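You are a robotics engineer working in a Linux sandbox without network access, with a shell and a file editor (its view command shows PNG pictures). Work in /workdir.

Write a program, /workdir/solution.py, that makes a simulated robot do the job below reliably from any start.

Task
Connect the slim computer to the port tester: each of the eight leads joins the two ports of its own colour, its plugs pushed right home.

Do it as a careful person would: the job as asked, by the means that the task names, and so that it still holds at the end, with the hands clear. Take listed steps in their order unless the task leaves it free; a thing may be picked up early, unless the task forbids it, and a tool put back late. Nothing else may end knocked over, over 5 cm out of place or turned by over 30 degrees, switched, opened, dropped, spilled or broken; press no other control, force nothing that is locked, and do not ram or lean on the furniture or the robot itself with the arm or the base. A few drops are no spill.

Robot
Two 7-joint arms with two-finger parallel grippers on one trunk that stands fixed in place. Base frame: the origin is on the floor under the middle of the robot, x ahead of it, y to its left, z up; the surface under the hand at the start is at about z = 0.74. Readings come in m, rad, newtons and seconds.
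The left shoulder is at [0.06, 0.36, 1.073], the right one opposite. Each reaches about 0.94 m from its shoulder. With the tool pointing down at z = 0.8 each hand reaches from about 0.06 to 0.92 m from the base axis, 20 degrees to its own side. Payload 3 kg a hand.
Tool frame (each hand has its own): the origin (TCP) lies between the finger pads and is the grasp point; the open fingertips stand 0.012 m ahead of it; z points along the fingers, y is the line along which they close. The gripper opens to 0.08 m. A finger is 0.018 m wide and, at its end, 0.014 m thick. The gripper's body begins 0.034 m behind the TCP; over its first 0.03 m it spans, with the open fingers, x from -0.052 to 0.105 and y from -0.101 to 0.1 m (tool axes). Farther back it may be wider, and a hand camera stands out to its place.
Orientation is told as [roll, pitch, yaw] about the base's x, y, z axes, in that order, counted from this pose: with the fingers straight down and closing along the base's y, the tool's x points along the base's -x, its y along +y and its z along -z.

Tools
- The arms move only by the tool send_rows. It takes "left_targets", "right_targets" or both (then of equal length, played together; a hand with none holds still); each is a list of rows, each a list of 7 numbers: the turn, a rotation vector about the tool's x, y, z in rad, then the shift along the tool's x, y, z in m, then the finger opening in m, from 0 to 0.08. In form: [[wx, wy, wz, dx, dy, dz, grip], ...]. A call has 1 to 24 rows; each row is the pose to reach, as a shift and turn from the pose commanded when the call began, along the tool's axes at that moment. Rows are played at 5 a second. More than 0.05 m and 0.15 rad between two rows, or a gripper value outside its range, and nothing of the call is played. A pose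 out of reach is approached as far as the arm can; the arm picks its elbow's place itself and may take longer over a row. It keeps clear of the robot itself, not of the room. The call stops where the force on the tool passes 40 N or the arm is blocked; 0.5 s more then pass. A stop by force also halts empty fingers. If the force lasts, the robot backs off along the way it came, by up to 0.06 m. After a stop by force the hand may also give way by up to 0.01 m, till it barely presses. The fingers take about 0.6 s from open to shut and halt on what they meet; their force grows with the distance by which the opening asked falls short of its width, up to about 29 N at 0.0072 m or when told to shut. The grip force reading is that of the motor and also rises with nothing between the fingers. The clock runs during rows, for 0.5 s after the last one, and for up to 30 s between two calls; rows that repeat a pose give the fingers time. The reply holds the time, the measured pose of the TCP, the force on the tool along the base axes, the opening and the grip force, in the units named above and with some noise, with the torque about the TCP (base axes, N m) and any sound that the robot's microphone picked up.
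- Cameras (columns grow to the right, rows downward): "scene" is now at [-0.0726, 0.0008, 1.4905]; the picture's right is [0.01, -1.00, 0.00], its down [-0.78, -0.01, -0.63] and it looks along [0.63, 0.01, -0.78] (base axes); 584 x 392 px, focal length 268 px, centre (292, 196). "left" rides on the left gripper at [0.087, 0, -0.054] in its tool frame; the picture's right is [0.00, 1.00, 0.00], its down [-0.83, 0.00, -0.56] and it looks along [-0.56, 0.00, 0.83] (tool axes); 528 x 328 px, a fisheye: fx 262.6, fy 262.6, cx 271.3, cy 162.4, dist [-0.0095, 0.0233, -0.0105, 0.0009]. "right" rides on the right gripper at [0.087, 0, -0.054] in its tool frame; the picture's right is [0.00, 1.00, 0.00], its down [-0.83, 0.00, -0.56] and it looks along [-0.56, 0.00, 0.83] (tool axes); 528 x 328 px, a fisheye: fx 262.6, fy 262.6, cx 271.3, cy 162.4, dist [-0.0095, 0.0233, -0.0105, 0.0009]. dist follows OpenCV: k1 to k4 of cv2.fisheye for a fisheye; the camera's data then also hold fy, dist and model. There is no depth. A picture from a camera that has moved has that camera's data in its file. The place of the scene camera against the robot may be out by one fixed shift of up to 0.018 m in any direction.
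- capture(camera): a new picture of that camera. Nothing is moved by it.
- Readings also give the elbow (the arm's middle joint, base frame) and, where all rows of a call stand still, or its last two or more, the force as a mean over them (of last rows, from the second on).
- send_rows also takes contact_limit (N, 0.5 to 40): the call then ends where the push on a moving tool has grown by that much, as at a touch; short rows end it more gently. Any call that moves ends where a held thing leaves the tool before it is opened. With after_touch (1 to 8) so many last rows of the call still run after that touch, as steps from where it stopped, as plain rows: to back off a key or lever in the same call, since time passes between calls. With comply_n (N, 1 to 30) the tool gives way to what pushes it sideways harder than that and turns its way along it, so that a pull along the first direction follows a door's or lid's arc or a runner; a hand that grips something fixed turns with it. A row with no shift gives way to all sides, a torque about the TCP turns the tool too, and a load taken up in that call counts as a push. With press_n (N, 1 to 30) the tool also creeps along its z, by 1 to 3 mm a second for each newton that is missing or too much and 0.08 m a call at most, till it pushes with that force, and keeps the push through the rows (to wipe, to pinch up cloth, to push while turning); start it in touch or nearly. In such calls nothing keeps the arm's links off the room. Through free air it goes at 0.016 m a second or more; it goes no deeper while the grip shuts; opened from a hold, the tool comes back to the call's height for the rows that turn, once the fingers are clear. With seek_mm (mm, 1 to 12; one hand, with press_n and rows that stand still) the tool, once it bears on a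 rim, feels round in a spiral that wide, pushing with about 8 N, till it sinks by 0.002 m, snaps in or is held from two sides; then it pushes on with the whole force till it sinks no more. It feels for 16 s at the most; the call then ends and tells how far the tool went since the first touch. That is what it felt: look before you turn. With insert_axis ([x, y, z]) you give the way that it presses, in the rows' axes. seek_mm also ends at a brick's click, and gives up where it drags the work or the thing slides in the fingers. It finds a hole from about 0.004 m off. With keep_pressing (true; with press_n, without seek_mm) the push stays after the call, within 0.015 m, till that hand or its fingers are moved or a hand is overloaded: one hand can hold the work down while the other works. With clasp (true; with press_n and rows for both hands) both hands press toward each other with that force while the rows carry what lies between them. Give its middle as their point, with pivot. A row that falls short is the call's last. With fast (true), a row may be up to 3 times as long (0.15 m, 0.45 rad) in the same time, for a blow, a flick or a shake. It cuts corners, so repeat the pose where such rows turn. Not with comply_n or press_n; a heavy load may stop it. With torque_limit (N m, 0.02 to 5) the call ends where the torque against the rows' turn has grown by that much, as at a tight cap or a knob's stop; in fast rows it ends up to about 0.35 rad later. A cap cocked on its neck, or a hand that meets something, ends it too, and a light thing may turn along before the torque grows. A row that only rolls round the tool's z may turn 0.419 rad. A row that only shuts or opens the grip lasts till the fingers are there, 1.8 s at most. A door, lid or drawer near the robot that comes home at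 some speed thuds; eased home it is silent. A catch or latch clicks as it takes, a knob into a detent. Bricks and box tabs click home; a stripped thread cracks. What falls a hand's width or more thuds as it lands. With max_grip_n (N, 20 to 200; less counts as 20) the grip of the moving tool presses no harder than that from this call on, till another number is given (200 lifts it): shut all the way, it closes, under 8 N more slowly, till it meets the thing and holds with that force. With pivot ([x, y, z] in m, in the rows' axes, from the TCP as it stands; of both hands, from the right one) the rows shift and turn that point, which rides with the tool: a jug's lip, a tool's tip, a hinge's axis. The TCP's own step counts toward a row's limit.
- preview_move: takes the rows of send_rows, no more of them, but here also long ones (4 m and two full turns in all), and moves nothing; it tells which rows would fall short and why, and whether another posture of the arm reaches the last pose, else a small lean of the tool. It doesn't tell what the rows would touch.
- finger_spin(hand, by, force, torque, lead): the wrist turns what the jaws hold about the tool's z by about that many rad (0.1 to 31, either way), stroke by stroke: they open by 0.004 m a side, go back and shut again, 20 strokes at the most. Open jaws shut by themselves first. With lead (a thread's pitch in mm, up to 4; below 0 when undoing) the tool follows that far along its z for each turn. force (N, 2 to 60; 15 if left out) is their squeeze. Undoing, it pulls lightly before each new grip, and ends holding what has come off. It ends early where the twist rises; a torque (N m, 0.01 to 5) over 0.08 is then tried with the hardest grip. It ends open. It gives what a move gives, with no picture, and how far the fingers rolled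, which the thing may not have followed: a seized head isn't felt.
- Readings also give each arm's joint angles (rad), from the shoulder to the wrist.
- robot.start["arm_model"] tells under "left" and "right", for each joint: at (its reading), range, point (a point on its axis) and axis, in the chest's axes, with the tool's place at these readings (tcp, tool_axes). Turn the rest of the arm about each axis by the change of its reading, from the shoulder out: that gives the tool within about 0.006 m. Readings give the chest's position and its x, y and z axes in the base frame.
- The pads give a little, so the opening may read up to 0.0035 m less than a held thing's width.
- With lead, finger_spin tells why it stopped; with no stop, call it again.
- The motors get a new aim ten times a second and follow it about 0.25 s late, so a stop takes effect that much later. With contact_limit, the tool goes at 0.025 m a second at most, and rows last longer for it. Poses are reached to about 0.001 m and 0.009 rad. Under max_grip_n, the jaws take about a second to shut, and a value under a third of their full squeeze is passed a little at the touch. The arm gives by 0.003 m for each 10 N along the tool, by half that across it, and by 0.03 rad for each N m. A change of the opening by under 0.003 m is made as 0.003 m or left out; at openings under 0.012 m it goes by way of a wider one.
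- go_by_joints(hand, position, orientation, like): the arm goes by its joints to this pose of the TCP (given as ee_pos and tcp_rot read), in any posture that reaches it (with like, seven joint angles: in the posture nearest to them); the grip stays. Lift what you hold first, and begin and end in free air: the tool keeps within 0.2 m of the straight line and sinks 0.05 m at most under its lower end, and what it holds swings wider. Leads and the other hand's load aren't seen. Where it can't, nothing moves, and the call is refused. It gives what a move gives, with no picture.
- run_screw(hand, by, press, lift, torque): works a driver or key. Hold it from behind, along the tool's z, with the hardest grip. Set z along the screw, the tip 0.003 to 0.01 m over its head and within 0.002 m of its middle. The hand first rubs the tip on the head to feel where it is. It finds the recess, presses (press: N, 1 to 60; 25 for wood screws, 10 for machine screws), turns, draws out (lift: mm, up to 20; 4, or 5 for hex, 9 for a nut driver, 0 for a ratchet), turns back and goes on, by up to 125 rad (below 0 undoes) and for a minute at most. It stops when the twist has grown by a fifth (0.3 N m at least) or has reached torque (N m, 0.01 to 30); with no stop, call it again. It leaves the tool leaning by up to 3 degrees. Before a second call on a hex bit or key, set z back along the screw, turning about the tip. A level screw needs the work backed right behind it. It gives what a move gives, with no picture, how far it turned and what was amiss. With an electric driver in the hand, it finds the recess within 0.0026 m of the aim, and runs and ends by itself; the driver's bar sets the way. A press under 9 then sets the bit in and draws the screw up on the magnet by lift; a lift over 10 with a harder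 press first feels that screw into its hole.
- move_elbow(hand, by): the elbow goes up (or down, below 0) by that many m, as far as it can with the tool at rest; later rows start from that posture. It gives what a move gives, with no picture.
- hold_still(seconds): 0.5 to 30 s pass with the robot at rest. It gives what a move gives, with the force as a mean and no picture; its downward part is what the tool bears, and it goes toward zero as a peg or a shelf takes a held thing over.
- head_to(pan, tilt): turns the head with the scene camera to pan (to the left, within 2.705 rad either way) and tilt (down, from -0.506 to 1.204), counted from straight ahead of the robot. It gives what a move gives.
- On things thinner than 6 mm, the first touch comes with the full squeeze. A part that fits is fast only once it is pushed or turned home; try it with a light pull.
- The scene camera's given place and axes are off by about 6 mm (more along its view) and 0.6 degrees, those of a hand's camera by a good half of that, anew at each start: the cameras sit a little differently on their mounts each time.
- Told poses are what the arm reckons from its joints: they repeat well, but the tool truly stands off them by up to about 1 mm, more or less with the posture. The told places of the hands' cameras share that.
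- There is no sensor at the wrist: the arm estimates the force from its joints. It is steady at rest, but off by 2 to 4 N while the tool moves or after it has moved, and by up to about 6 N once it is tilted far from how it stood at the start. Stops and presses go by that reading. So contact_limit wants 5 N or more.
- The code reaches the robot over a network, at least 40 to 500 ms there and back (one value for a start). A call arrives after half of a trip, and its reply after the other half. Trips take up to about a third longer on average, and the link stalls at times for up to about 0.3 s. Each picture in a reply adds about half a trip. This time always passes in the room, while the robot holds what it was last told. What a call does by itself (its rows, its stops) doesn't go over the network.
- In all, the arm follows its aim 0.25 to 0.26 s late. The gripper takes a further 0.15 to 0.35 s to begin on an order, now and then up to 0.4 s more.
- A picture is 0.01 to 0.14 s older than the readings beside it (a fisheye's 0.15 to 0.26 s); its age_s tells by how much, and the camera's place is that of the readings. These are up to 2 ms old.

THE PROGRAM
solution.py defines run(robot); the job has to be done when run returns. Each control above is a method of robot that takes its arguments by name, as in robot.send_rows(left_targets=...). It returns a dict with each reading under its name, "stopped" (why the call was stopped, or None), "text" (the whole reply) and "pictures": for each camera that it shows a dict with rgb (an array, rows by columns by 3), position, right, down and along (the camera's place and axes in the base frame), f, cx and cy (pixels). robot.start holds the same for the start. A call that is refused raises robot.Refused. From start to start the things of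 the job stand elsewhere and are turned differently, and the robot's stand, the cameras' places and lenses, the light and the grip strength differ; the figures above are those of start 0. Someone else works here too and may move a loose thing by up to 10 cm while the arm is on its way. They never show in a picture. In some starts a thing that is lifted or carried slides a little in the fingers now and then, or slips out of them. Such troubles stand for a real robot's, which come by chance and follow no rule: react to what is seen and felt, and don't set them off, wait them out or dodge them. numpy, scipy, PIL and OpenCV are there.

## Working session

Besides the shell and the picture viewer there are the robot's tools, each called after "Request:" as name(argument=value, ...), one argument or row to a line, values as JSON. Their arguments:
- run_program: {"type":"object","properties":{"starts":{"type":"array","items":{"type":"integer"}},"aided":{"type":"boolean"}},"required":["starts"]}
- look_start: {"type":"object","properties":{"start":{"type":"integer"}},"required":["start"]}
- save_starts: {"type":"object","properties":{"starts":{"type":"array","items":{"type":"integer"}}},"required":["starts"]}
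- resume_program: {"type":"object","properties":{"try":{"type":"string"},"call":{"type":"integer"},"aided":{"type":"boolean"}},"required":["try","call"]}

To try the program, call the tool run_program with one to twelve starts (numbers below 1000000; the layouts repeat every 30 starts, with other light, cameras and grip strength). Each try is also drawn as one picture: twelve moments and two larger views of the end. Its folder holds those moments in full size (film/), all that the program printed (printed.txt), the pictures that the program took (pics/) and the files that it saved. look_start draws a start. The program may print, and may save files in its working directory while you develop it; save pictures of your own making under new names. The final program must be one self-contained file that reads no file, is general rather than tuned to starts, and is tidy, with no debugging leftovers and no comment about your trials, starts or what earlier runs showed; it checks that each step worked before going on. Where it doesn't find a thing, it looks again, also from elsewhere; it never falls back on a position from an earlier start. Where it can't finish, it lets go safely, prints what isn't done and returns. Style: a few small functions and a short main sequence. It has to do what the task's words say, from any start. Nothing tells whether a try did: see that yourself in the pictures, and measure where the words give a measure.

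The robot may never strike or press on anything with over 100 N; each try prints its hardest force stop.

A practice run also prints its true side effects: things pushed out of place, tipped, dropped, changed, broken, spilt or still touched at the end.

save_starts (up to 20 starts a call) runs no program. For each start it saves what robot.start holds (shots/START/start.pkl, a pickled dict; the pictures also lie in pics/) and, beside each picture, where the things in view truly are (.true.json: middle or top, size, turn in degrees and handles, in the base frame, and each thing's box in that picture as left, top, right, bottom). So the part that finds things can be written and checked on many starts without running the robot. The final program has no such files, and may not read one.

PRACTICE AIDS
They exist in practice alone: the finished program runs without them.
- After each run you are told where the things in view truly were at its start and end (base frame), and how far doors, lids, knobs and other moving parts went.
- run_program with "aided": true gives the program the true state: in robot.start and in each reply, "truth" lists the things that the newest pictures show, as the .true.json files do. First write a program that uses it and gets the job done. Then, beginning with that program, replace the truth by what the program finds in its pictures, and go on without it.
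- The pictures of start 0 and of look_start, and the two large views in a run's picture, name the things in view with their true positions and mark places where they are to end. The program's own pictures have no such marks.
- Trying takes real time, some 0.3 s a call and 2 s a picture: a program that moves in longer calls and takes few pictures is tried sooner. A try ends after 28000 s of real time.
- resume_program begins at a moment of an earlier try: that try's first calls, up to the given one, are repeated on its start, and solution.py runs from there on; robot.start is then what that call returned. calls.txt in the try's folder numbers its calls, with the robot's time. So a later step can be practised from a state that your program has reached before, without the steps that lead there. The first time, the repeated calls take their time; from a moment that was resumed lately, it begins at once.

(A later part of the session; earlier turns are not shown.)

```bash
cd /workdir && cat dev/p3_plug.py dev/p4_hand.py
```

```text
# ---------------------------------------------------------------- the leads

Plug = namedtuple("Plug", "colour frame score")
CLEAR = 1.15


class Plan:
    """The table from straight above, each spot from the nearest view: what colour of lead lies where."""

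    def __init__(self, views, edge, frame, xs, ys, step):
        self.frame = pose(*frame[:2, 3], TABLE + 0.007, yaw=heading(frame))
        self.step, self.corner = step, np.array([xs[0], ys[0]])
        xs, ys = np.arange(*xs, step), np.arange(*ys, step)
        self.points = place(self.frame, grid(xs, ys, [0])).reshape(len(xs), -1, 3)
        self.on_table = local(edge, self.points)[..., 0] > 0.001
        self.rgb = np.zeros(self.points.shape, np.float32); self.sum = 1e-30  # dbg
        likes, nearness = zip(*map(self.redraw, views))
        self.seen = np.float32(sum(nearness) > 0)
        self.like = sum(like * near[..., None] for like, near in zip(likes, nearness)) / (sum(nearness) + 1e-30)[..., None]
        disc = cv2.getStructuringElement(cv2.MORPH_ELLIPSE, (round(0.007 / step),) * 2)
        self.thick = cv2.morphologyEx(self.like, cv2.MORPH_OPEN, disc)

    def redraw(self, view):
        pixels = view.project(self.points)
        seen = view.shows(pixels) & self.on_table
        u, v = pixels[seen].T.astype(int)
        seen[seen] = view.hidden[v, u] == 0
        rgb = np.clip(view.sample(pixels), 0, 255)
        away = np.linalg.norm(self.points[..., :2] - view.frame[:2, 3], axis=2)
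        grey = table_grey(rgb[seen & (away < 0.25)])
        light = np.where(seen & (abs(chroma(rgb / grey)) < 0.06), rgb[..., 0] / grey[0], 1)
        sparse = percentile_filter(light[::8, ::8], 65, 13).clip(0.7, 1.3)
        light = cv2.resize(cv2.blur(sparse, (5, 5)), light.shape[::-1])
        w = (seen * np.exp(-away / 0.015))[..., None]; self.rgb = self.rgb + w * rgb; self.sum = self.sum + w  # dbg
        return likeness(rgb, light[..., None] * grey), np.float32(seen * np.exp(-away / 0.015))

    def cells(self, points):
        return ((local(self.frame, points)[..., 1::-1] - self.corner[::-1]) / self.step).astype(np.float32)

    def mark(self, plug):
        """Enter a plug's metal tip, which has no colour of its own, among the thick things."""
        kind, outline = KINDS[plug.colour], np.zeros(self.seen.shape, np.uint8)
        corners = place(plug.frame, grid([-0.005, kind.tip], np.array([-0.5, 0.5]) * (kind.width - 0.004), [0]))
        cv2.fillConvexPoly(outline, cv2.convexHull(np.int32(self.cells(corners))), 1)
        self.thick[outline > 0, COLOURS.index(plug.colour)] = 1

    def read(self, layer, points):
        cells = self.cells(points)
        found = cv2.remap(layer, cells.reshape(len(cells), -1, 2), None, cv2.INTER_LINEAR)
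        return found.reshape(points.shape[:-1] + layer.shape[2:])

    def foreign(self, layer, colour, points):
        """How much a layer shows of the other colours at these points."""
        return np.delete(self.read(layer, points), COLOURS.index(colour), -1).max(-1)

    def shows(self, plug):
        around = place(plug.frame, grid([-0.025, -0.012, 0.002], [-0.004, 0.004], [0]))
        return self.read(self.seen, around).min() > 0.5


def match_plug(plan, colour, middle):
    """The plug that best explains a thick spot of its colour."""
    kind, layer = KINDS[colour], np.ascontiguousarray(plan.like[..., COLOURS.index(colour)])
    xs, half = np.linspace(-kind.body / 2 + 0.002, kind.body / 2 - 0.002, 6), kind.width / 2
    body = grid(xs, np.linspace(0.002 - half, half - 0.002, 3), [0])
    flanks = grid(xs, [-half - 0.005, half + 0.005], [0])
    ahead = grid(kind.body / 2 + np.array([0.005, 0.012, 0.019]), [-0.003, 0, 0.003], [0])
    onward = np.array([(kind.body / 2 + far * np.cos(t), far * np.sin(t), 0) for far in (0.018, 0.026) for t in np.linspace(-0.7, 0.7, 11)])
    shoulders = grid(-kind.body / 2 - np.array([0.012, 0.018]), [-0.007, 0.007], [0])
    cable = grid(-kind.body / 2 - np.array([0.008, 0.016, 0.024, 0.032]), [-0.002, 0, 0.002], [0])
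    best = Plug(colour, pose(*middle), -1)
    for yaws, reach in ((np.arange(0, 6.28, 0.2), 0.01), (np.linspace(-0.12, 0.12, 9), 0.002)):
        frames = np.array([best.frame @ pose(yaw=yaw) for yaw in yaws])
        shifts = grid(np.linspace(-reach, reach, 9), np.linspace(-0.002, 0.002, 3), [0])

        def found(marks):
            points = np.einsum("fij,spj->fspi", frames[:, :3, :3], shifts[:, None] + marks) + best.frame[:3, 3]
            return plan.read(layer, points)

        trail = found(cable).reshape(len(yaws), -1, 4, 3).max(-1).mean(-1)
        goes_on = found(onward).reshape(len(yaws), -1, 2, 11).max(-1).min(-1)
        score = (found(body).mean(-1) + 0.5 * trail - found(flanks).mean(-1)
                 - 0.6 * found(ahead).mean(-1) - 0.4 * goes_on - 0.5 * found(shoulders).mean(-1))
        i, j = np.unravel_index(score.argmax(), score.shape)
        best = Plug(colour, frames[i] @ pose(*shifts[j]), float(score[i, j]))
    frame = best.frame @ pose(kind.body / 2)
    frame[2, 3] = TABLE + kind.height / 2
    return best._replace(frame=frame)


def find_plugs(plan, colours):
    plugs, cells = [], round(0.03 / plan.step)
    for colour in colours:
        thick = cv2.GaussianBlur(plan.like[..., COLOURS.index(colour)], (0, 0), 0.004 / plan.step)
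        for _ in range(12):
            row, column = np.unravel_index(thick.argmax(), thick.shape)
            if thick[row, column] < 0.45:
                break
            plugs.append(match_plug(plan, colour, plan.points[row, column]))
            cv2.circle(thick, (int(column), int(row)), cells, 0, -1)
    return [plug for plug in plugs if plug.score > 0.6 and plan.shows(plug)]


def trace(plan, colour, start):
    """Points on a lead's cable, and how far along it each lies from a start."""
    like, thick = (layer[..., COLOURS.index(colour)] for layer in (plan.like, plan.thick))
    thin = (cv2.blur(like, (3, 3)) > 0.3) & (cv2.dilate(thick, np.ones((5, 5))) < 0.3)
    points = np.vstack([start[:3, 3], plan.points[::3, ::3][thin[::3, ::3]]])
    tree = cKDTree(points[:, :2])
    along = dijkstra(tree.sparse_distance_matrix(tree, 0.03, output_type="coo_matrix").tocsr(), indices=0)
    return points[np.isfinite(along)], along[np.isfinite(along)]


def cable_of(plan, plug):
    return trace(plan, plug.colour, plug.frame @ pose(-0.04))


def plug_corners(kind):
    """The corners of a plug's body: a cylinder or a cuboid, with bevelled edges."""
    if kind.round:
        ring = np.exp(1j * np.arange(16) * np.pi / 8) * kind.width / 2
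        return np.array([(x, at.real, at.imag) for x in (-0.0003, 0.0003 - kind.body) for at in ring])
    half = np.array([kind.body, kind.width, kind.height]) / 2
    signs = grid(*[[-1, 1]] * 3)
    return (signs[:, None] * (half - 0.0012 * (1 - np.eye(3)))).reshape(-1, 3) - (kind.body / 2, 0, 0)


def plug_tone(rgb, grey, colour):
    """A measure of each pixel that is about one higher on a plug's body than beside it."""
    light = (rgb / grey).mean(-1)
    if colour in ("black", "white"):
        return -1.5 * light.clip(0, 0.8) if colour == "black" else 2 * np.log(light.clip(0.7))
    return likeness(rgb, grey)[..., COLOURS.index(colour)]


def plug_edges(view, plug, reach):
    """Points on the outline of a plug's body (its frame), with the pixel and the normal seen for each."""
    kind = KINDS[plug.colour]
    corners = plug_corners(kind)
    flat = view.project(place(plug.frame, corners))
    ring = cv2.convexHull(np.float32(flat), returnPoints=False)[:, 0]
    ring = np.r_[ring, ring[0]]
    lengths = np.r_[0, np.linalg.norm(np.diff(flat[ring], axis=0), axis=1).cumsum()]
    marks = np.arange(0.5, 64) / 64 * lengths[-1]
    points = np.stack([np.interp(marks, lengths, corners[ring, i]) for i in range(3)], 1)
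    along = np.diff(flat[ring], axis=0)[np.searchsorted(lengths, marks) - 1]
    normals = along[:, ::-1] * (1, -1) / np.linalg.norm(along, axis=1, keepdims=True)
    pixels = view.project(place(plug.frame, points))
    normals *= np.sign(((pixels - flat.mean(0)) * normals).sum(1))[:, None]
    steps = np.arange(-reach, reach + 0.1, 0.25)
    profile = view.sample(pixels[:, None] + steps[:, None] * normals[:, None])
    around = view.colour_at(place(plug.frame, grid(np.linspace(-0.06, 0.03, 12), np.linspace(-0.05, 0.05, 12), [0])))
    fall = np.maximum(-gaussian_filter1d(plug_tone(profile, table_grey(around), plug.colour), 2, order=1, mode="nearest"), 1e-6)
    offset = fall ** 4 @ steps / (fall ** 4).sum(1)
    beside_relief = (points[:, 0] > 0.0013 - kind.body) | (abs(points[:, 1]) > 0.0045)
    good = (fall.max(1) > 0.025) & (abs(offset) < 0.8 * reach) & beside_relief
    return points[good], (pixels + offset[:, None] * normals)[good], normals[good]


def fit_plug(views, plug):
    """The plug, flat or on its edge, fitted to its outline in several views; its score is the share of the outline found."""
    kind = KINDS[plug.colour]
    guesses = [pose(0.002), pose(-0.004)] + [pose(z=(kind.width - kind.height) / 2, roll=np.pi / 2)] * (not kind.round)
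    return max((fit_outline(views, plug._replace(frame=plug.frame @ guess)) for guess in guesses), key=lambda fit: fit.score)


def fit_outline(views, plug):
    spread = [3e-3, 3e-3, 2e-3, 1e-4 if KINDS[plug.colour].round else 0.08, 0.06, 0.1, 0.5]
    guess, change = plug.frame, np.zeros(7)
    for reach in (8, 6, 4, 3):
        edges = [plug_edges(view, plug, reach) for view in views]

        def misfit(x):
            return np.concatenate([edge_misfit(v, guess @ twist(x[:6]), e) + 4 * (x[6] - 0.45) for v, e in zip(views, edges)]) / reach

        change = solve(misfit, spread, change, rounds=3)
        found = (abs(misfit(change)) < 1.5).sum() / 64 / len(views)
        plug = Plug(plug.colour, guess @ twist(change[:6]), found - 0.1 * abs(change[6]))
    return plug


def front_edge(view, plug):
    """How much higher a held plug's front edge is seen than expected, its slope, and how far it is from straight."""
    kind = KINDS[plug.colour]
    across, heights = np.linspace(-1, 1, 15) * (kind.width / 2 - 0.003), np.arange(-0.007, 0.007, 0.0001)
    crown = np.sqrt(kind.width ** 2 / 4 - across ** 2) if kind.round else np.full(15, kind.height / 2)
    points = grid([-0.0003 if kind.round else -0.0012], across, heights).reshape(15, -1, 3) + crown[:, None, None] * (0, 0, 1)
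    rgb = view.colour_at(place(plug.frame, points))
    if plug.colour in ("black", "white"):
        unlike = np.linalg.norm(rgb - np.median(rgb[5:10, 20:45], (0, 1)), axis=2)
    else:
        unlike = -(chroma(rgb) / chroma(kind.tint)).real
    rise = gaussian_filter1d(unlike, 3, order=1).clip(1e-6)
    typical = np.median(rise, 0)
    first = np.argmax(typical > 0.4 * typical.max())
    height = heights[first + typical[first:first + 8].argmax()]
    weight = (rise * np.exp(-((heights - height) / 0.0012) ** 2)) ** 4
    found = weight @ heights / weight.sum(1)
    line = solve(lambda x: (x[0] + x[1] * across - found) / 6e-5, [0.005, 0.3], np.array([height, 0]), rounds=8)
    return *line, np.median(abs(line[0] + line[1] * across - found))


def port_gap(view, port, colour):
    """How far a plug stands out of its port, by a jack's front edge or a wider body's rear edge; None if it is gone."""
    kind, outs = KINDS[colour], np.arange(-0.002, 0.012, 0.0002)
    across, top, jack = np.linspace(-1, 1, 11) * (kind.width / 2 - 0.001), [kind.height / 2 - 0.002], kind.width < 0.011
    grey = table_grey(view.colour_at(place(port, grid(np.linspace(-0.1, -0.01, 10), np.linspace(-0.05, 0.05, 10), [-PORT_HEIGHT]))))
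    body = view.colour_at(place(port, grid(-np.arange(0.012, 0.026, 0.001), across, top)))
    note("   body", colour, round(float(likeness(body, grey)[:, COLOURS.index(colour)].mean()), 2))  # dbg
    if likeness(body, grey)[:, COLOURS.index(colour)].mean() < 0.35:
        return None
    rgb = view.colour_at(place(port, grid(-outs - (0 if jack else kind.body), across, top))).reshape(len(outs), -1, 3)
    rise = gaussian_filter1d(plug_tone(rgb, grey, colour).mean(1), 2, order=1, mode="nearest")
    return outs[rise.argmax() if jack else rise.argmin()]


def on_edge(plug):
    return abs(plug.frame[2, 1]) > 0.7


def standing_height(plug):
    return KINDS[plug.colour].width if on_edge(plug) else KINDS[plug.colour].height
# ---------------------------------------------------------------- the hands

POSTURE = [-0.7, -0.3, 0.8, 2.3, 0.35, 0.9, -0.3]
HULL = np.vstack([grid([-0.016, 0.016], np.linspace(-0.095, 0.095, 13), [0.033]),
                  grid([-0.025, 0.025], np.linspace(-0.103, 0.103, 13), [0.052]),
                  grid([-0.032, 0.032], np.linspace(-0.103, 0.103, 13), [0.075]),
                  grid([-0.088, -0.05, 0.03, 0.054], [-0.024, 0, 0.024], [0.044]),
                  grid([-0.107], [-0.024, 0, 0.024], [0.062]),
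                  grid([-0.01, 0.01], [-0.027, 0.027], [-0.012, 0.005]), grid([-0.01, 0.01], [-0.04, 0.04], [0.02])])


class Stuck(Exception):
    """The job cannot go on."""


class Hand:
    """One arm with its camera and its box. Its frame has x ahead of the camera and z up the hand."""

    def __init__(self, robot, side):
        self.robot, self.side, self.out = robot, side, 1 if side == "left" else -1
        self.shoulder = pose(*robot.start["arm_model"][side]["point"][0])
        self.other = self.box = self.first_box = self.edge = None
        self.mount, self.order, self.home = np.zeros(6), [], set()
        self.grip, self.pull, self.held = OPEN, TAUT, None
        self.heard, self.tries, self.lies = set(), Counter(), {}
        self.read(robot.start)
        self.aim, self.yaw = self.tool, heading(self.tool)

    def read(self, reply):
        self.tool = pose(*reply[f"{self.side}_ee_pos"], *reply[f"{self.side}_tcp_rot"])
        self.force = np.array(reply[f"{self.side}_wrist_force"])
        self.width, self.joints = reply[f"{self.side}_width"], np.array(reply[f"{self.side}_joint angles"])
        self.listen(reply)

    def listen(self, reply):
        """A plug snaps as it goes home and pops as it comes out."""
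        sounds = "".join(line for line in reply["text"].splitlines() if line.startswith("heard"))
        self.heard.update(sound for sound in ("snap", "pop") if sound in sounds)

    def bearing(self, frame):
        """The direction from the shoulder to a pose."""
        ahead, aside = frame[:2, 3] - self.shoulder[:2, 3]
        return np.arctan2(aside, ahead)

    def numbers(self, frame, last_yaw=0.0):
        """A pose as six numbers, with the yaw counted so that the wrist gets there from the last one."""
        roll, pitch, yaw = angles(frame)
        yaws = yaw + 2 * np.pi * np.arange(-1, 2)
        strain = np.maximum(abs(self.out * (yaws - self.bearing(frame)) + 0.6) - 2.9, 0)
        return np.array([*frame[:3, 3], roll, pitch, yaws[np.argmin(abs(yaws - last_yaw) + 12 * strain)]])

    def rows(self, frames):
        changes = [between(self.aim @ FINGERS_DOWN, frame @ FINGERS_DOWN) for frame in frames]
        return [[*map(float, change[3:]), *map(float, change[:3]), float(self.grip)] for change in changes]

    def played(self, frames, reply):
        """Take in the reply to these poses; tell whether the hand went all the way."""
        self.read(reply)
        short = f"{self.side} hand out of reach" in reply["text"] and np.linalg.norm(between(frames[-1], self.tool)) > 0.003
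        self.aim = self.tool if reply["stopped"] or short else frames[-1]
        self.yaw = np.unwrap([self.yaw, *map(heading, frames), heading(self.aim)])[-1]
        return not (reply["stopped"] or short)

    def go(self, *frames, **how):
        return move({self: frames}, **how)

    def reach(self, goal):
        """Go to a pose in free air and take out what the arm misses it by."""
        arrived = self.go(goal, step=0.02, rest=1)
        miss = between(self.aim, self.tool)
        if arrived and (np.linalg.norm(miss[:3]) > 0.0009 or np.linalg.norm(miss[3:]) > 0.012):
            self.aim = self.aim @ twist(0.7 * miss)
            arrived = self.go(goal, rest=1)
        return arrived

        self.grip = opening
        return self.go(self.aim, rest=3)

    def above(self, height):
        """The present pose, at least so high over the table."""
        return raised(self.aim, max(TABLE + height - self.aim[2, 3], 0))

    def look(self):
        reply = self.robot.capture(camera=self.side)
        self.listen(reply)
        view = View(reply["pictures"][self.side], self.mount)
        for side in (1, -1):
            span = side * (self.width / 2 + np.array([-0.002, FINGER_THICK + 0.003]))
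            view.hide(self.tool, [-0.011, 0.011], span, [-FINGER_TIP - 0.002, 0.01])
            view.hide(self.tool, [-0.011, 0.011], span + side * 0.012, [0.006, 0.04])
        return view

    def port(self, colour):
        return self.box @ pose(*SLOTS[self.order.index(colour)])

    def lead_end(self, colour):
        """Where the cable of a lead ends on this hand's side, as last known."""
        if self.held:
            return self.aim @ pose(-0.02)
        if colour in self.home:
            return self.port(colour) @ pose(-0.06)
        return self.lies.get(colour, self.box @ pose(-0.2)) @ pose(-0.04)

    def middle(self):
        """The frame on the table between the two boxes' faces."""
        return pose(*(self.box[:2, 3] + self.other.box[:2, 3]) / 2, TABLE, yaw=0 if self.edge is None else heading(self.edge))

    def off_shoulder(self, frame, least=0.28):
        """The pose, moved ahead if the arm cannot fold that far."""
        ahead, aside = frame[:2, 3] - self.shoulder[:2, 3]
        return pose(max(np.sqrt(max(least ** 2 - aside ** 2, 0)) - ahead, 0)) @ frame

    def fits(self, frame, margin=0.0):
        """Whether the hand can stand at a pose, clear of the boxes, their plugs and the things at the sides."""
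        hull = place(frame, HULL)
        for hand in (self, self.other):
            x, y, z = local(hand.box, hull).T
            if ((x > -0.002 - margin) & (x < BOX_DEPTH) & (abs(y) < BOX_WIDTH / 2 + 0.003 + margin) & (z < TOP + 0.003)).any():
                return False
            for colour in hand.home:
                aside = abs(y - SLOTS[hand.order.index(colour), 1])
                if ((x > -0.034 - margin) & (x < 0) & (aside < 0.016 + margin) & (z < KINDS[colour].height / 2 + 0.001)).any():
                    return False
        within = abs(local(self.middle(), hull)[:, 1]).max() < ROOM + 0.04 - margin
        return within and 0.225 + margin < apart(frame, self.shoulder) < 0.79 - margin


def move(routes, step=0.045, rest=0, **limits):
    """Take each hand through its poses, all in step; tell whether they got there."""
    hands = list(routes)
    tracks = {hand: [np.r_[hand.aim[:3, 3], angles(hand.aim)[:2], hand.yaw]] for hand in hands}
    for goals in zip(*routes.values()):
        legs = {hand: hand.numbers(goal, tracks[hand][-1][5]) - tracks[hand][-1] for hand, goal in zip(hands, goals)}
        count = max(int(max(np.linalg.norm(leg[:3]) / step, abs(leg[3:]).sum() / 0.14)) + 1 for leg in legs.values())
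        for hand, leg in legs.items():
            tracks[hand] += [tracks[hand][-1] + leg * (i + 1) / count for i in range(count)]
    tracks = {hand: [pose(*at) for at in track[1:] + track[-1:] * rest] for hand, track in tracks.items()}
    for first in range(0, len(tracks[hands[0]]), 22):
        parts = {hand: track[first:first + 22] for hand, track in tracks.items()}
        reply = hands[0].robot.send_rows(**{f"{h.side}_targets": h.rows(part) for h, part in parts.items()}, **limits)
        if not all([hand.played(part, reply) for hand, part in parts.items()]):
            return False
    return True


def haul(routes, step=0.02):
    """Move with a lead in tow; if it goes taut, stop and give it some slack."""
    starts = {hand: hand.aim for hand in routes}
    if move(routes, step, contact_limit=max(hand.pull for hand in routes)):
        return True
    note("TAUT", *[x for h in routes for x in (h.side, h.numbers(starts[h])[:3].round(3), h.numbers(h.aim).round(3), h.force)])  # dbg
    for h in routes: h.look()  # dbg
    move({hand: [pose(*0.25 * (start - hand.aim)[:3, 3]) @ hand.aim] for hand, start in starts.items()}, step=0.02)
    return False


def parking_spot(hand):
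    return pose(0.48, hand.out * 0.5, TABLE + 0.28)


def park(*hands):
    """Take the hands out of the way, and the arms back to their usual posture."""
    move({hand: [hand.above(0.2), parking_spot(hand)] for hand in hands}, step=0.04)
    for hand in hands:
        if abs(hand.joints - POSTURE).max() > 0.9:
            with suppress(hand.robot.Refused):
                position = parking_spot(hand)[:3, 3].tolist()
                hand.read(hand.robot.go_by_joints(hand=hand.side, position=position, orientation=[0, 0, 0], like=POSTURE))
                hand.aim, hand.yaw = hand.tool, heading(hand.tool)


def box_looks(hand):
    return [pose(x, hand.out * y, TABLE + 0.26) for x, y in ((0.55, 0.16), (0.62, 0.1), (0.48, 0.22), (0.66, 0.2))]


def study_box(hand, first_look):
    """Find the hand's box, read its colours and calibrate the camera on it."""
    hand.go(first_look, rest=2)
    box, score = spot_box(hand.look(), pose(*first_look[:2, 3] + (0.12, 0), TABLE + PORT_HEIGHT), wide=True)
    if score < 3 or hand.out * box[1, 3] < 0:
        return False
    views, boxes, order = [], [], None
    for stand in BOX_VIEWS:
        hand.go(level(box) @ pose(*stand), rest=2)
        views.append(hand.look())
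        boxes.append(locate_box(views[-1], boxes[0] if boxes else box, order)[0])
        box = pose(*boxes[0][:2, 3], TABLE + PORT_HEIGHT, yaw=heading(boxes[0]))
        order = port_colours(views[0], boxes[0])
    hand.go(hand.above(0.2))
    mount, box, error = calibrate(views, boxes)
    note(hand.side, round(score, 1), "".join(c[:3] for c in order), np.round(mount * 1000, 1), hand.numbers(box), round(error, 2), np.max([agreement(v, box, order) for v in views], 0).round(1))  # dbg
    if error < 0.45 and agreement(views[0], box, order).mean() > 0.6 and abs(box[2, 3] - TABLE - PORT_HEIGHT) < 0.016:
        hand.mount, hand.box, hand.first_box, hand.order = mount, box, box, order
    return hand.box is not None


def follow_box(hand, view):
    """Bring the box's frame up to date, searching ever wider; tell whether the view shows the box."""
    box, support = fit_box(view, hand.box, KNOWN_BOX)
    for yaw, enough in ((0, 90), (0.55, 45), (-0.55, 45)):
        if support < enough or agreement(view, box, hand.order).mean() < 0.3:
            box, support = locate_box(view, hand.box @ pose(yaw=yaw), hand.order, wide=True)
    note("box", hand.side, support, np.round(between(hand.box, box) * 1000, 1), round(float(agreement(view, box, hand.order).mean()), 2))  # dbg
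    if support < 45 or agreement(view, box, hand.order).mean() < 0.3:
        return False
    hand.box = box
    return True
```

```bash
cd /workdir && cat dev/p5_look.py dev/p6_ways.py
```

```text
# ---------------------------------------------------------------- looking at the table

def table_plan(hand, views, frame, xs, ys, step):
    """A plan of the table and the plugs on it, leaving out the boxes and what is plugged into them."""
    for view in views:
        for owner in (hand, hand.other):
            view.hide(owner.box, [-0.002, BOX_DEPTH], np.linspace(-0.5, 0.5, 5) * BOX_WIDTH, [0.003 - PORT_HEIGHT, TOP])
            for colour in owner.home:
                view.hide(owner.port(colour), [-0.04, 0], np.array([-0.5, 0.5]) * (KINDS[colour].width + 0.003), [-0.007, 0.007])
    plan = Plan(views, hand.edge, frame, xs, ys, step)
    plugs = sorted(find_plugs(plan, COLOURS), key=lambda plug: -plug.score)
    plugs = [plug for plug in plugs if abs(local(hand.middle(), plug.frame[:3, 3])[1]) < ROOM + 0.02]
    for plug in plugs:
        if plug.score > CLEAR:
            plan.mark(plug)
    dump_plan(plan, plugs)  # dbg
    return plan, plugs


def look_at_port(hand, colour):
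    """Look down along the box's face at a port, for the gap between it and its plug."""
    hand.grip = OPEN
    hand.go(hand.above(0.12), level(hand.port(colour)) @ pose(0, -hand.out * 0.045, 0.08, yaw=-hand.out * np.pi / 2), rest=2)
    view = hand.look()
    box = fit_box(view, hand.box, [3e-3, 1e-3, 1e-3, 1e-3, 1e-3, 0.02])[0]
    gap = port_gap(view, box @ pose(*SLOTS[hand.order.index(colour)]), colour)
    note("   seat", hand.side, colour, gap and round(gap * 1000, 1))  # dbg
    return gap


def look_down(hands, back, aside):
    spots = {hand: hand.middle() @ pose(-back, hand.out * aside, 0.17, pitch=0.35) for hand in hands}
    for hand in hands:
        hand.grip = OPEN
    move({hand: [hand.above(0.15), spot] for hand, spot in spots.items()}, rest=2)
    return [hand.look() for hand in hands]


def find_edge(hands):
    """Find the table's front edge, where its grey gives way to the dark floor."""
    lines = [hands[0].middle() @ pose(yaw=yaw) @ pose(back) for yaw in np.linspace(-0.2, 0.2, 41) for back in np.arange(-0.4, -0.24, 0.002)]
    contrast = 0
    for hand, view in zip(hands, look_down(hands, 0.19, 0.25)):
        marks = grid([-0.008, -0.002, 0.002, 0.008], hand.out * np.linspace(0.05, 0.4, 20), [0])
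        light = view.colour_at(np.array([place(line, marks) for line in lines])).mean(-1).reshape(-1, 4, 20)
        contrast += np.median(light[:, 2:].sum(1) - light[:, :2].sum(1), 1)
    for hand in hands:
        hand.edge = lines[contrast.argmax()]
    note("table edge", hands[0].numbers(hands[0].edge), contrast.max())  # dbg


def survey(hands):
    """Look over the whole table with both hands, and again from elsewhere if a plug is missing."""
    views = look_down(hands, 0.19, 0.25) + look_down(hands, 0.03, 0.25)
    for hand, view in zip(hands, views[2:]):
        if not follow_box(hand, view):
            park(hand.other)
            if not any(hand.go(look, rest=2) and follow_box(hand, hand.look()) for look in box_looks(hand)):
                raise Stuck(f"The box on the {hand.side} is lost from sight.")
            park(hand)
    loose = Counter(colour for hand in hands for colour in COLOURS if colour not in hand.home)
    area = hands[0].middle(), (-0.36, 0.12), (-ROOM - 0.05, ROOM + 0.05), 0.001
    plan, plugs = table_plan(hands[0], views, *area)
    if loose - Counter(plug.colour for plug in plugs if plug.score > CLEAR):
        plan, plugs = table_plan(hands[0], views + look_down(hands, 0.02, 0.34) + look_down(hands, 0.12, 0.19), *area)
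    return plan, plugs


def overlap(hand, plan, plugs):
    """How far the right and the left end of the hand's box stand over the leads; a hidden stretch is taken as straight."""
    depths = [(-1, -1)]
    for colour in {plug.colour for plug in plugs}:
        points = np.vstack([cable_of(plan, plug)[0] for plug in plugs if plug.colour == colour])
        x, y, _ = local(level(hand.box), points).T
        depths.append(np.interp([-BOX_WIDTH / 2, BOX_WIDTH / 2], np.sort(y), x[np.argsort(y)]))
    return np.max(depths, 0)


def examine(hand, plug):
    """Look at a plug from close by, from two sides: its exact pose and a plan of what lies round it."""
    spot, views = pose(*plug.frame[:2, 3], TABLE + 0.1, yaw=heading(plug.frame)), []
    stand = spot @ (pose(-0.045, yaw=np.pi) if np.cos(heading(spot) - hand.bearing(spot)) < -0.7 else pose(0.03))
    for side in (-1, 1):
        hand.go(hand.off_shoulder(stand @ pose(0, side * 0.06, pitch=0.3)), rest=2)
        note("   joints", hand.joints)  # dbg
        views.append(hand.look())
    plan, plugs = table_plan(hand, views, spot, (-0.13, 0.06), (-0.08, 0.08), 0.0007)
    for seen in plugs:
        if seen.colour == plug.colour and apart(seen.frame, spot) < 0.045:
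            return settled(fit_plug(views, seen), plan), plan
    return None, plan


def settled(plug, plan):
    """The plug, laid level on the table unless it is seen to rest on something."""
    kind, half = KINDS[plug.colour], standing_height(plug) / 2
    ends = place(plug.frame, [(0, 0, 0), (-kind.body, 0, 0)])[:, 2] - TABLE - half
    beneath = place(level(plug.frame), grid(np.arange(-0.055, kind.tip, 0.002), np.linspace(-1, 1, 12) * (kind.width / 2 + 0.003), [0]))
    note("fit", plug.colour, round(plug.score, 2), plug.frame[:3, 3], angles(plug.frame), round(crowding(plan, plug.colour, beneath), 1), np.round(ends * 1000, 1))  # dbg
    if ends.max() > (0.002 if crowding(plan, plug.colour, beneath) > 0.3 else 0.005):
        return plug
    return plug._replace(frame=pose(*plug.frame[:2, 3], TABLE + half, roll=on_edge(plug) * np.pi / 2, yaw=heading(plug.frame)))


def crowding(plan, colour, points):
    """0 where no other lead lies at these points, 1 for a cable and 3 for a plug."""
    plugs, cables = (np.sort(plan.foreign(layer, colour, points))[-6:].mean() for layer in (plan.thick, plan.like))
    return float(2 * ramp(plugs, 0.25, 0.6) + ramp(cables, 0.25, 0.6))
# ---------------------------------------------------------------- ways to get at a plug

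Way = namedtuple("Way", "deed cost frame width end direct", defaults=(None, None, False))


def grasp_at(plan, plug, back, pitch, skew):
    """The grasp so far behind a plug's shoulder; it costs more where the fingers come down on other leads."""
    kind, yaw = KINDS[plug.colour], heading(plug.frame) + skew
    width = kind.width if back < kind.body + FINGER_WIDE / 2 else RELIEF_WIDTH
    width = (width + FINGER_WIDE * abs(np.sin(skew))) / np.cos(skew)
    x, y, z = place(plug.frame, (-back, 0, 0))
    beside = width / 2 + np.linspace(0.002, FINGER_THICK + 0.005, 12)
    crowd = crowding(plan, plug.colour, place(pose(x, y, z, yaw=yaw), grid(np.linspace(-0.011, 0.011, 12), np.r_[-beside, beside], [0])))
    tips = max(z - standing_height(plug) / 2 + 0.0015, min(TABLE + CABLE, z - 0.0017) if crowd > 0.3 else 0)
    z = tips + FINGER_TIP * np.cos(pitch) + FINGER_WIDE / 2 * np.sin(pitch)
    return Way("move", crowd + 0.6 * pitch + abs(skew), pose(x, y, z, pitch=pitch, yaw=yaw), width)


def overhung(hand, frame):
    """Whether the cables of plugs that are home may hang over a place."""
    offsets = [local(owner.port(colour), frame[:3, 3]) * (1, owner.out, 1) for owner in (hand, hand.other) for colour in owner.home]
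    return any(ahead > -0.1 and -0.12 < outward < 0.04 for ahead, outward, _ in offsets)


def has_wide_neighbour(hand, colour):
    """Whether a plug that is home leaves no room for a finger beside this one's body."""
    beside = [KINDS[other].width for other in hand.home if abs(hand.order.index(other) - hand.order.index(colour)) == 1]
    return PORT_PITCH - (KINDS[colour].width + max(beside, default=0)) / 2 < FINGER_THICK + 0.0008


def grasps(hand, plan, plug):
    """The grasps that the hand has room for: to insert the plug with, or only to move it."""
    body, by_relief = KINDS[plug.colour].body, has_wide_neighbour(hand, plug.colour)
    backs = [body - 0.005, body - 0.009, body - 0.001, body - 0.012, body + 0.002, 0.006, 0.001, body + FINGER_WIDE / 2 + 0.002]
    for rank, back in enumerate(backs):
        leans = [(pitch, 0) for pitch in (0, 0.17, 0.34, 0.5) if pitch < 0.17 + 40 * back]
        leans += [(0, skew) for skew in (0.4, -0.4, 0.8, -0.8) if 0.01 < back < body]
        way = next((way for way in (grasp_at(plan, plug, back, *lean) for lean in leans) if hand.fits(way.frame)), None)
        if way:
            way = way._replace(cost=way.cost * (1 + 2 * overhung(hand, way.frame)))
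            pitch, on_relief = angles(way.frame)[1] - angles(plug.frame)[1], way.width == RELIEF_WIDTH
            yield way._replace(cost=way.cost + 0.03 * rank + 1.2 + on_relief)
            most = 0.12 if on_relief else -1 if by_relief else min((back - 0.013) / 0.024, 0.4)
            direct = -0.35 < pitch < most and not on_edge(plug)
            if (direct or pitch < 0.1 and back > 0.022 and not on_relief) and way.width <= KINDS[plug.colour].width and not beside_box(hand, plug):
                extra = 0.5 * (on_relief and not by_relief) if direct else 0.9 - 30 * min(back - 0.022, 0.005)
                yield way._replace(deed="insert", cost=way.cost + 0.03 * rank + extra, direct=direct)


def nearest_box(hand, plug):
    return level(min(hand.box, hand.other.box, key=lambda box: apart(box, plug.frame)))


def beside_box(hand, plug):
    """Whether a plug lies so far back that its lead passes under a box."""
    return local(nearest_box(hand, plug), place(plug.frame, (-0.04, 0, 0)))[0] > -0.005


def rakes(hand, plan, plug):
    """The strokes of the fingertips that draw a plug away from a box, if it lies too near one to be grasped."""
    kind, box = KINDS[plug.colour], nearest_box(hand, plug)
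    held = pose(*place(plug.frame, (-0.03, 0, 0))[:2], TABLE + 0.0135, yaw=heading(plug.frame))
    clear = [length for length in np.arange(0, 0.16, 0.005) if hand.fits(pose(*-length * box[:3, 0]) @ held, 0.004)]
    if not clear or clear[0] == 0 or beside_box(hand, plug):
        return
    far_side = local(box, place(plug.frame, grid([-0.036, 0], [-kind.width / 2, kind.width / 2], [0])))[:, 0].max()
    ahead, side, _ = local(box, place(plug.frame, (-0.02, 0, 0)))
    lane = grid(np.arange(ahead - clear[0] - 0.035, far_side + 0.025, 0.002), side + np.linspace(-0.02, 0.035, 14) * hand.out, [0])
    crowd, on_top = crowding(plan, plug.colour, place(box, lane)), standing_height(plug) - 0.002

    def fingertips(near_edge, height, pitch):
        return box @ pose(near_edge, side, TABLE + height - box[2, 3], pitch=pitch) @ pose(FINGER_WIDE / 2, 0, FINGER_TIP)

    for cost, near_edge, height in ((0.8, far_side + 0.004, 0), (1.0, far_side + 0.001, 0), (1.3, ahead - 0.003, on_top),
                                    (1.4, ahead - 0.009, on_top), (1.5, ahead - 0.014, on_top)):
        start = next(filter(hand.fits, (fingertips(near_edge, height or low, pitch) for pitch, low in ((0, 0.005), (-0.2, 0.002), (-0.4, 0.002)))), None)
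        if start is not None:
            yield Way("rake", cost + crowd + 6 * overhung(hand, held), start, end=fingertips(near_edge - clear[0] - 0.022, height or 0.005, 0))


def tugs(hand, plan, plug):
    """The grasps of a plug's cable by which the plug can be lifted out into the open."""
    points, along = cable_of(plan, plug)
    for length in np.arange(0.02, min(along.max() - 0.03, 0.25), 0.01):
        ahead, behind = (points[np.argsort(abs(along - length - side))[:5]].mean(0) for side in (-0.008, 0.008))
        frame = pose(*(ahead + behind)[:2] / 2, TABLE + FINGER_TIP + 0.001, yaw=np.arctan2(*(ahead - behind)[1::-1]))
        footprint = place(frame, grid(np.linspace(-0.011, 0.011, 12), np.linspace(-0.026, 0.026, 27), [0]))
        between_pads = place(frame, grid(np.linspace(-0.014, 0.014, 15), np.linspace(-0.011, 0.011, 12), [0]))
        if hand.fits(frame, 0.003) and np.linalg.norm(points - frame[:3, 3], axis=1).min() < 0.008:
            crowd = crowding(plan, plug.colour, footprint) + 3 * crowding(plan, plug.colour, between_pads)
            yield Way("tug", 2.5 + 8 * length + crowd, frame, CABLE, end=pose(-0.04 - length))


def cheapest(hand, plug, ways, barred):
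    """The best of the ways to deal with a plug; a deed grows dearer each time it is tried."""
    ways = [way._replace(cost=way.cost + 0.8 * hand.tries[plug.colour, way.deed] ** (1 if way.deed == "insert" else 1.6)) for way in ways]
    return min((way for way in ways if not (barred and way.deed == "insert")), key=lambda way: way.cost, default=None)


def free_spot(hand, plan, colour):
    """A place on the table where a plug has room round it, can be grasped and keeps its lead nearly straight."""
    spots = place(hand.middle(), grid(np.arange(-0.29, -0.035, 0.005), hand.out * np.arange(0.1, 0.4, 0.01), [0]))
    spots = spots[local(hand.edge, spots)[:, 0] > 0.04]
    facing = pose(yaw=heading(hand.middle()) + hand.out * np.pi / 2)
    worth = -0.05 * np.linalg.norm(spots - hand.aim[:3, 3], axis=1)
    for layer, enough, length in ((plan.like, 0.03, 0.04), (plan.thick, 0.04, 0.04), (plan.thick, 0.015, 0.14)):
        taken = (np.delete(layer, COLOURS.index(colour), -1).max(-1) > 0.4) | (plan.seen == 0)
        room = cv2.distanceTransform(np.uint8(~taken), cv2.DIST_L2, 3) * plan.step
        worth += plan.read(room, spots[:, None] + place(facing, grid(-np.arange(0, length + 0.01, 0.02), [0], [0]))).min(1).clip(0, enough)
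    span = np.linalg.norm(place(facing, (-0.04, 0, 0)) + spots - hand.other.lead_end(colour)[:3, 3], axis=1)
    least, most = (0.35, LEAD - 0.1) if hand.other.held or colour in hand.other.home else (LEAD - 0.06, LEAD - 0.01)
    worth -= 0.5 * (span - most).clip(0) + 0.15 * (least - span).clip(0)
    spots = [pose(*spot) @ facing for spot in spots[np.argsort(-worth)[:600]]]
    return next((spot for spot in spots if hand.fits(spot @ pose(-0.035, 0, 0.013), 0.012)), spots[0])
```

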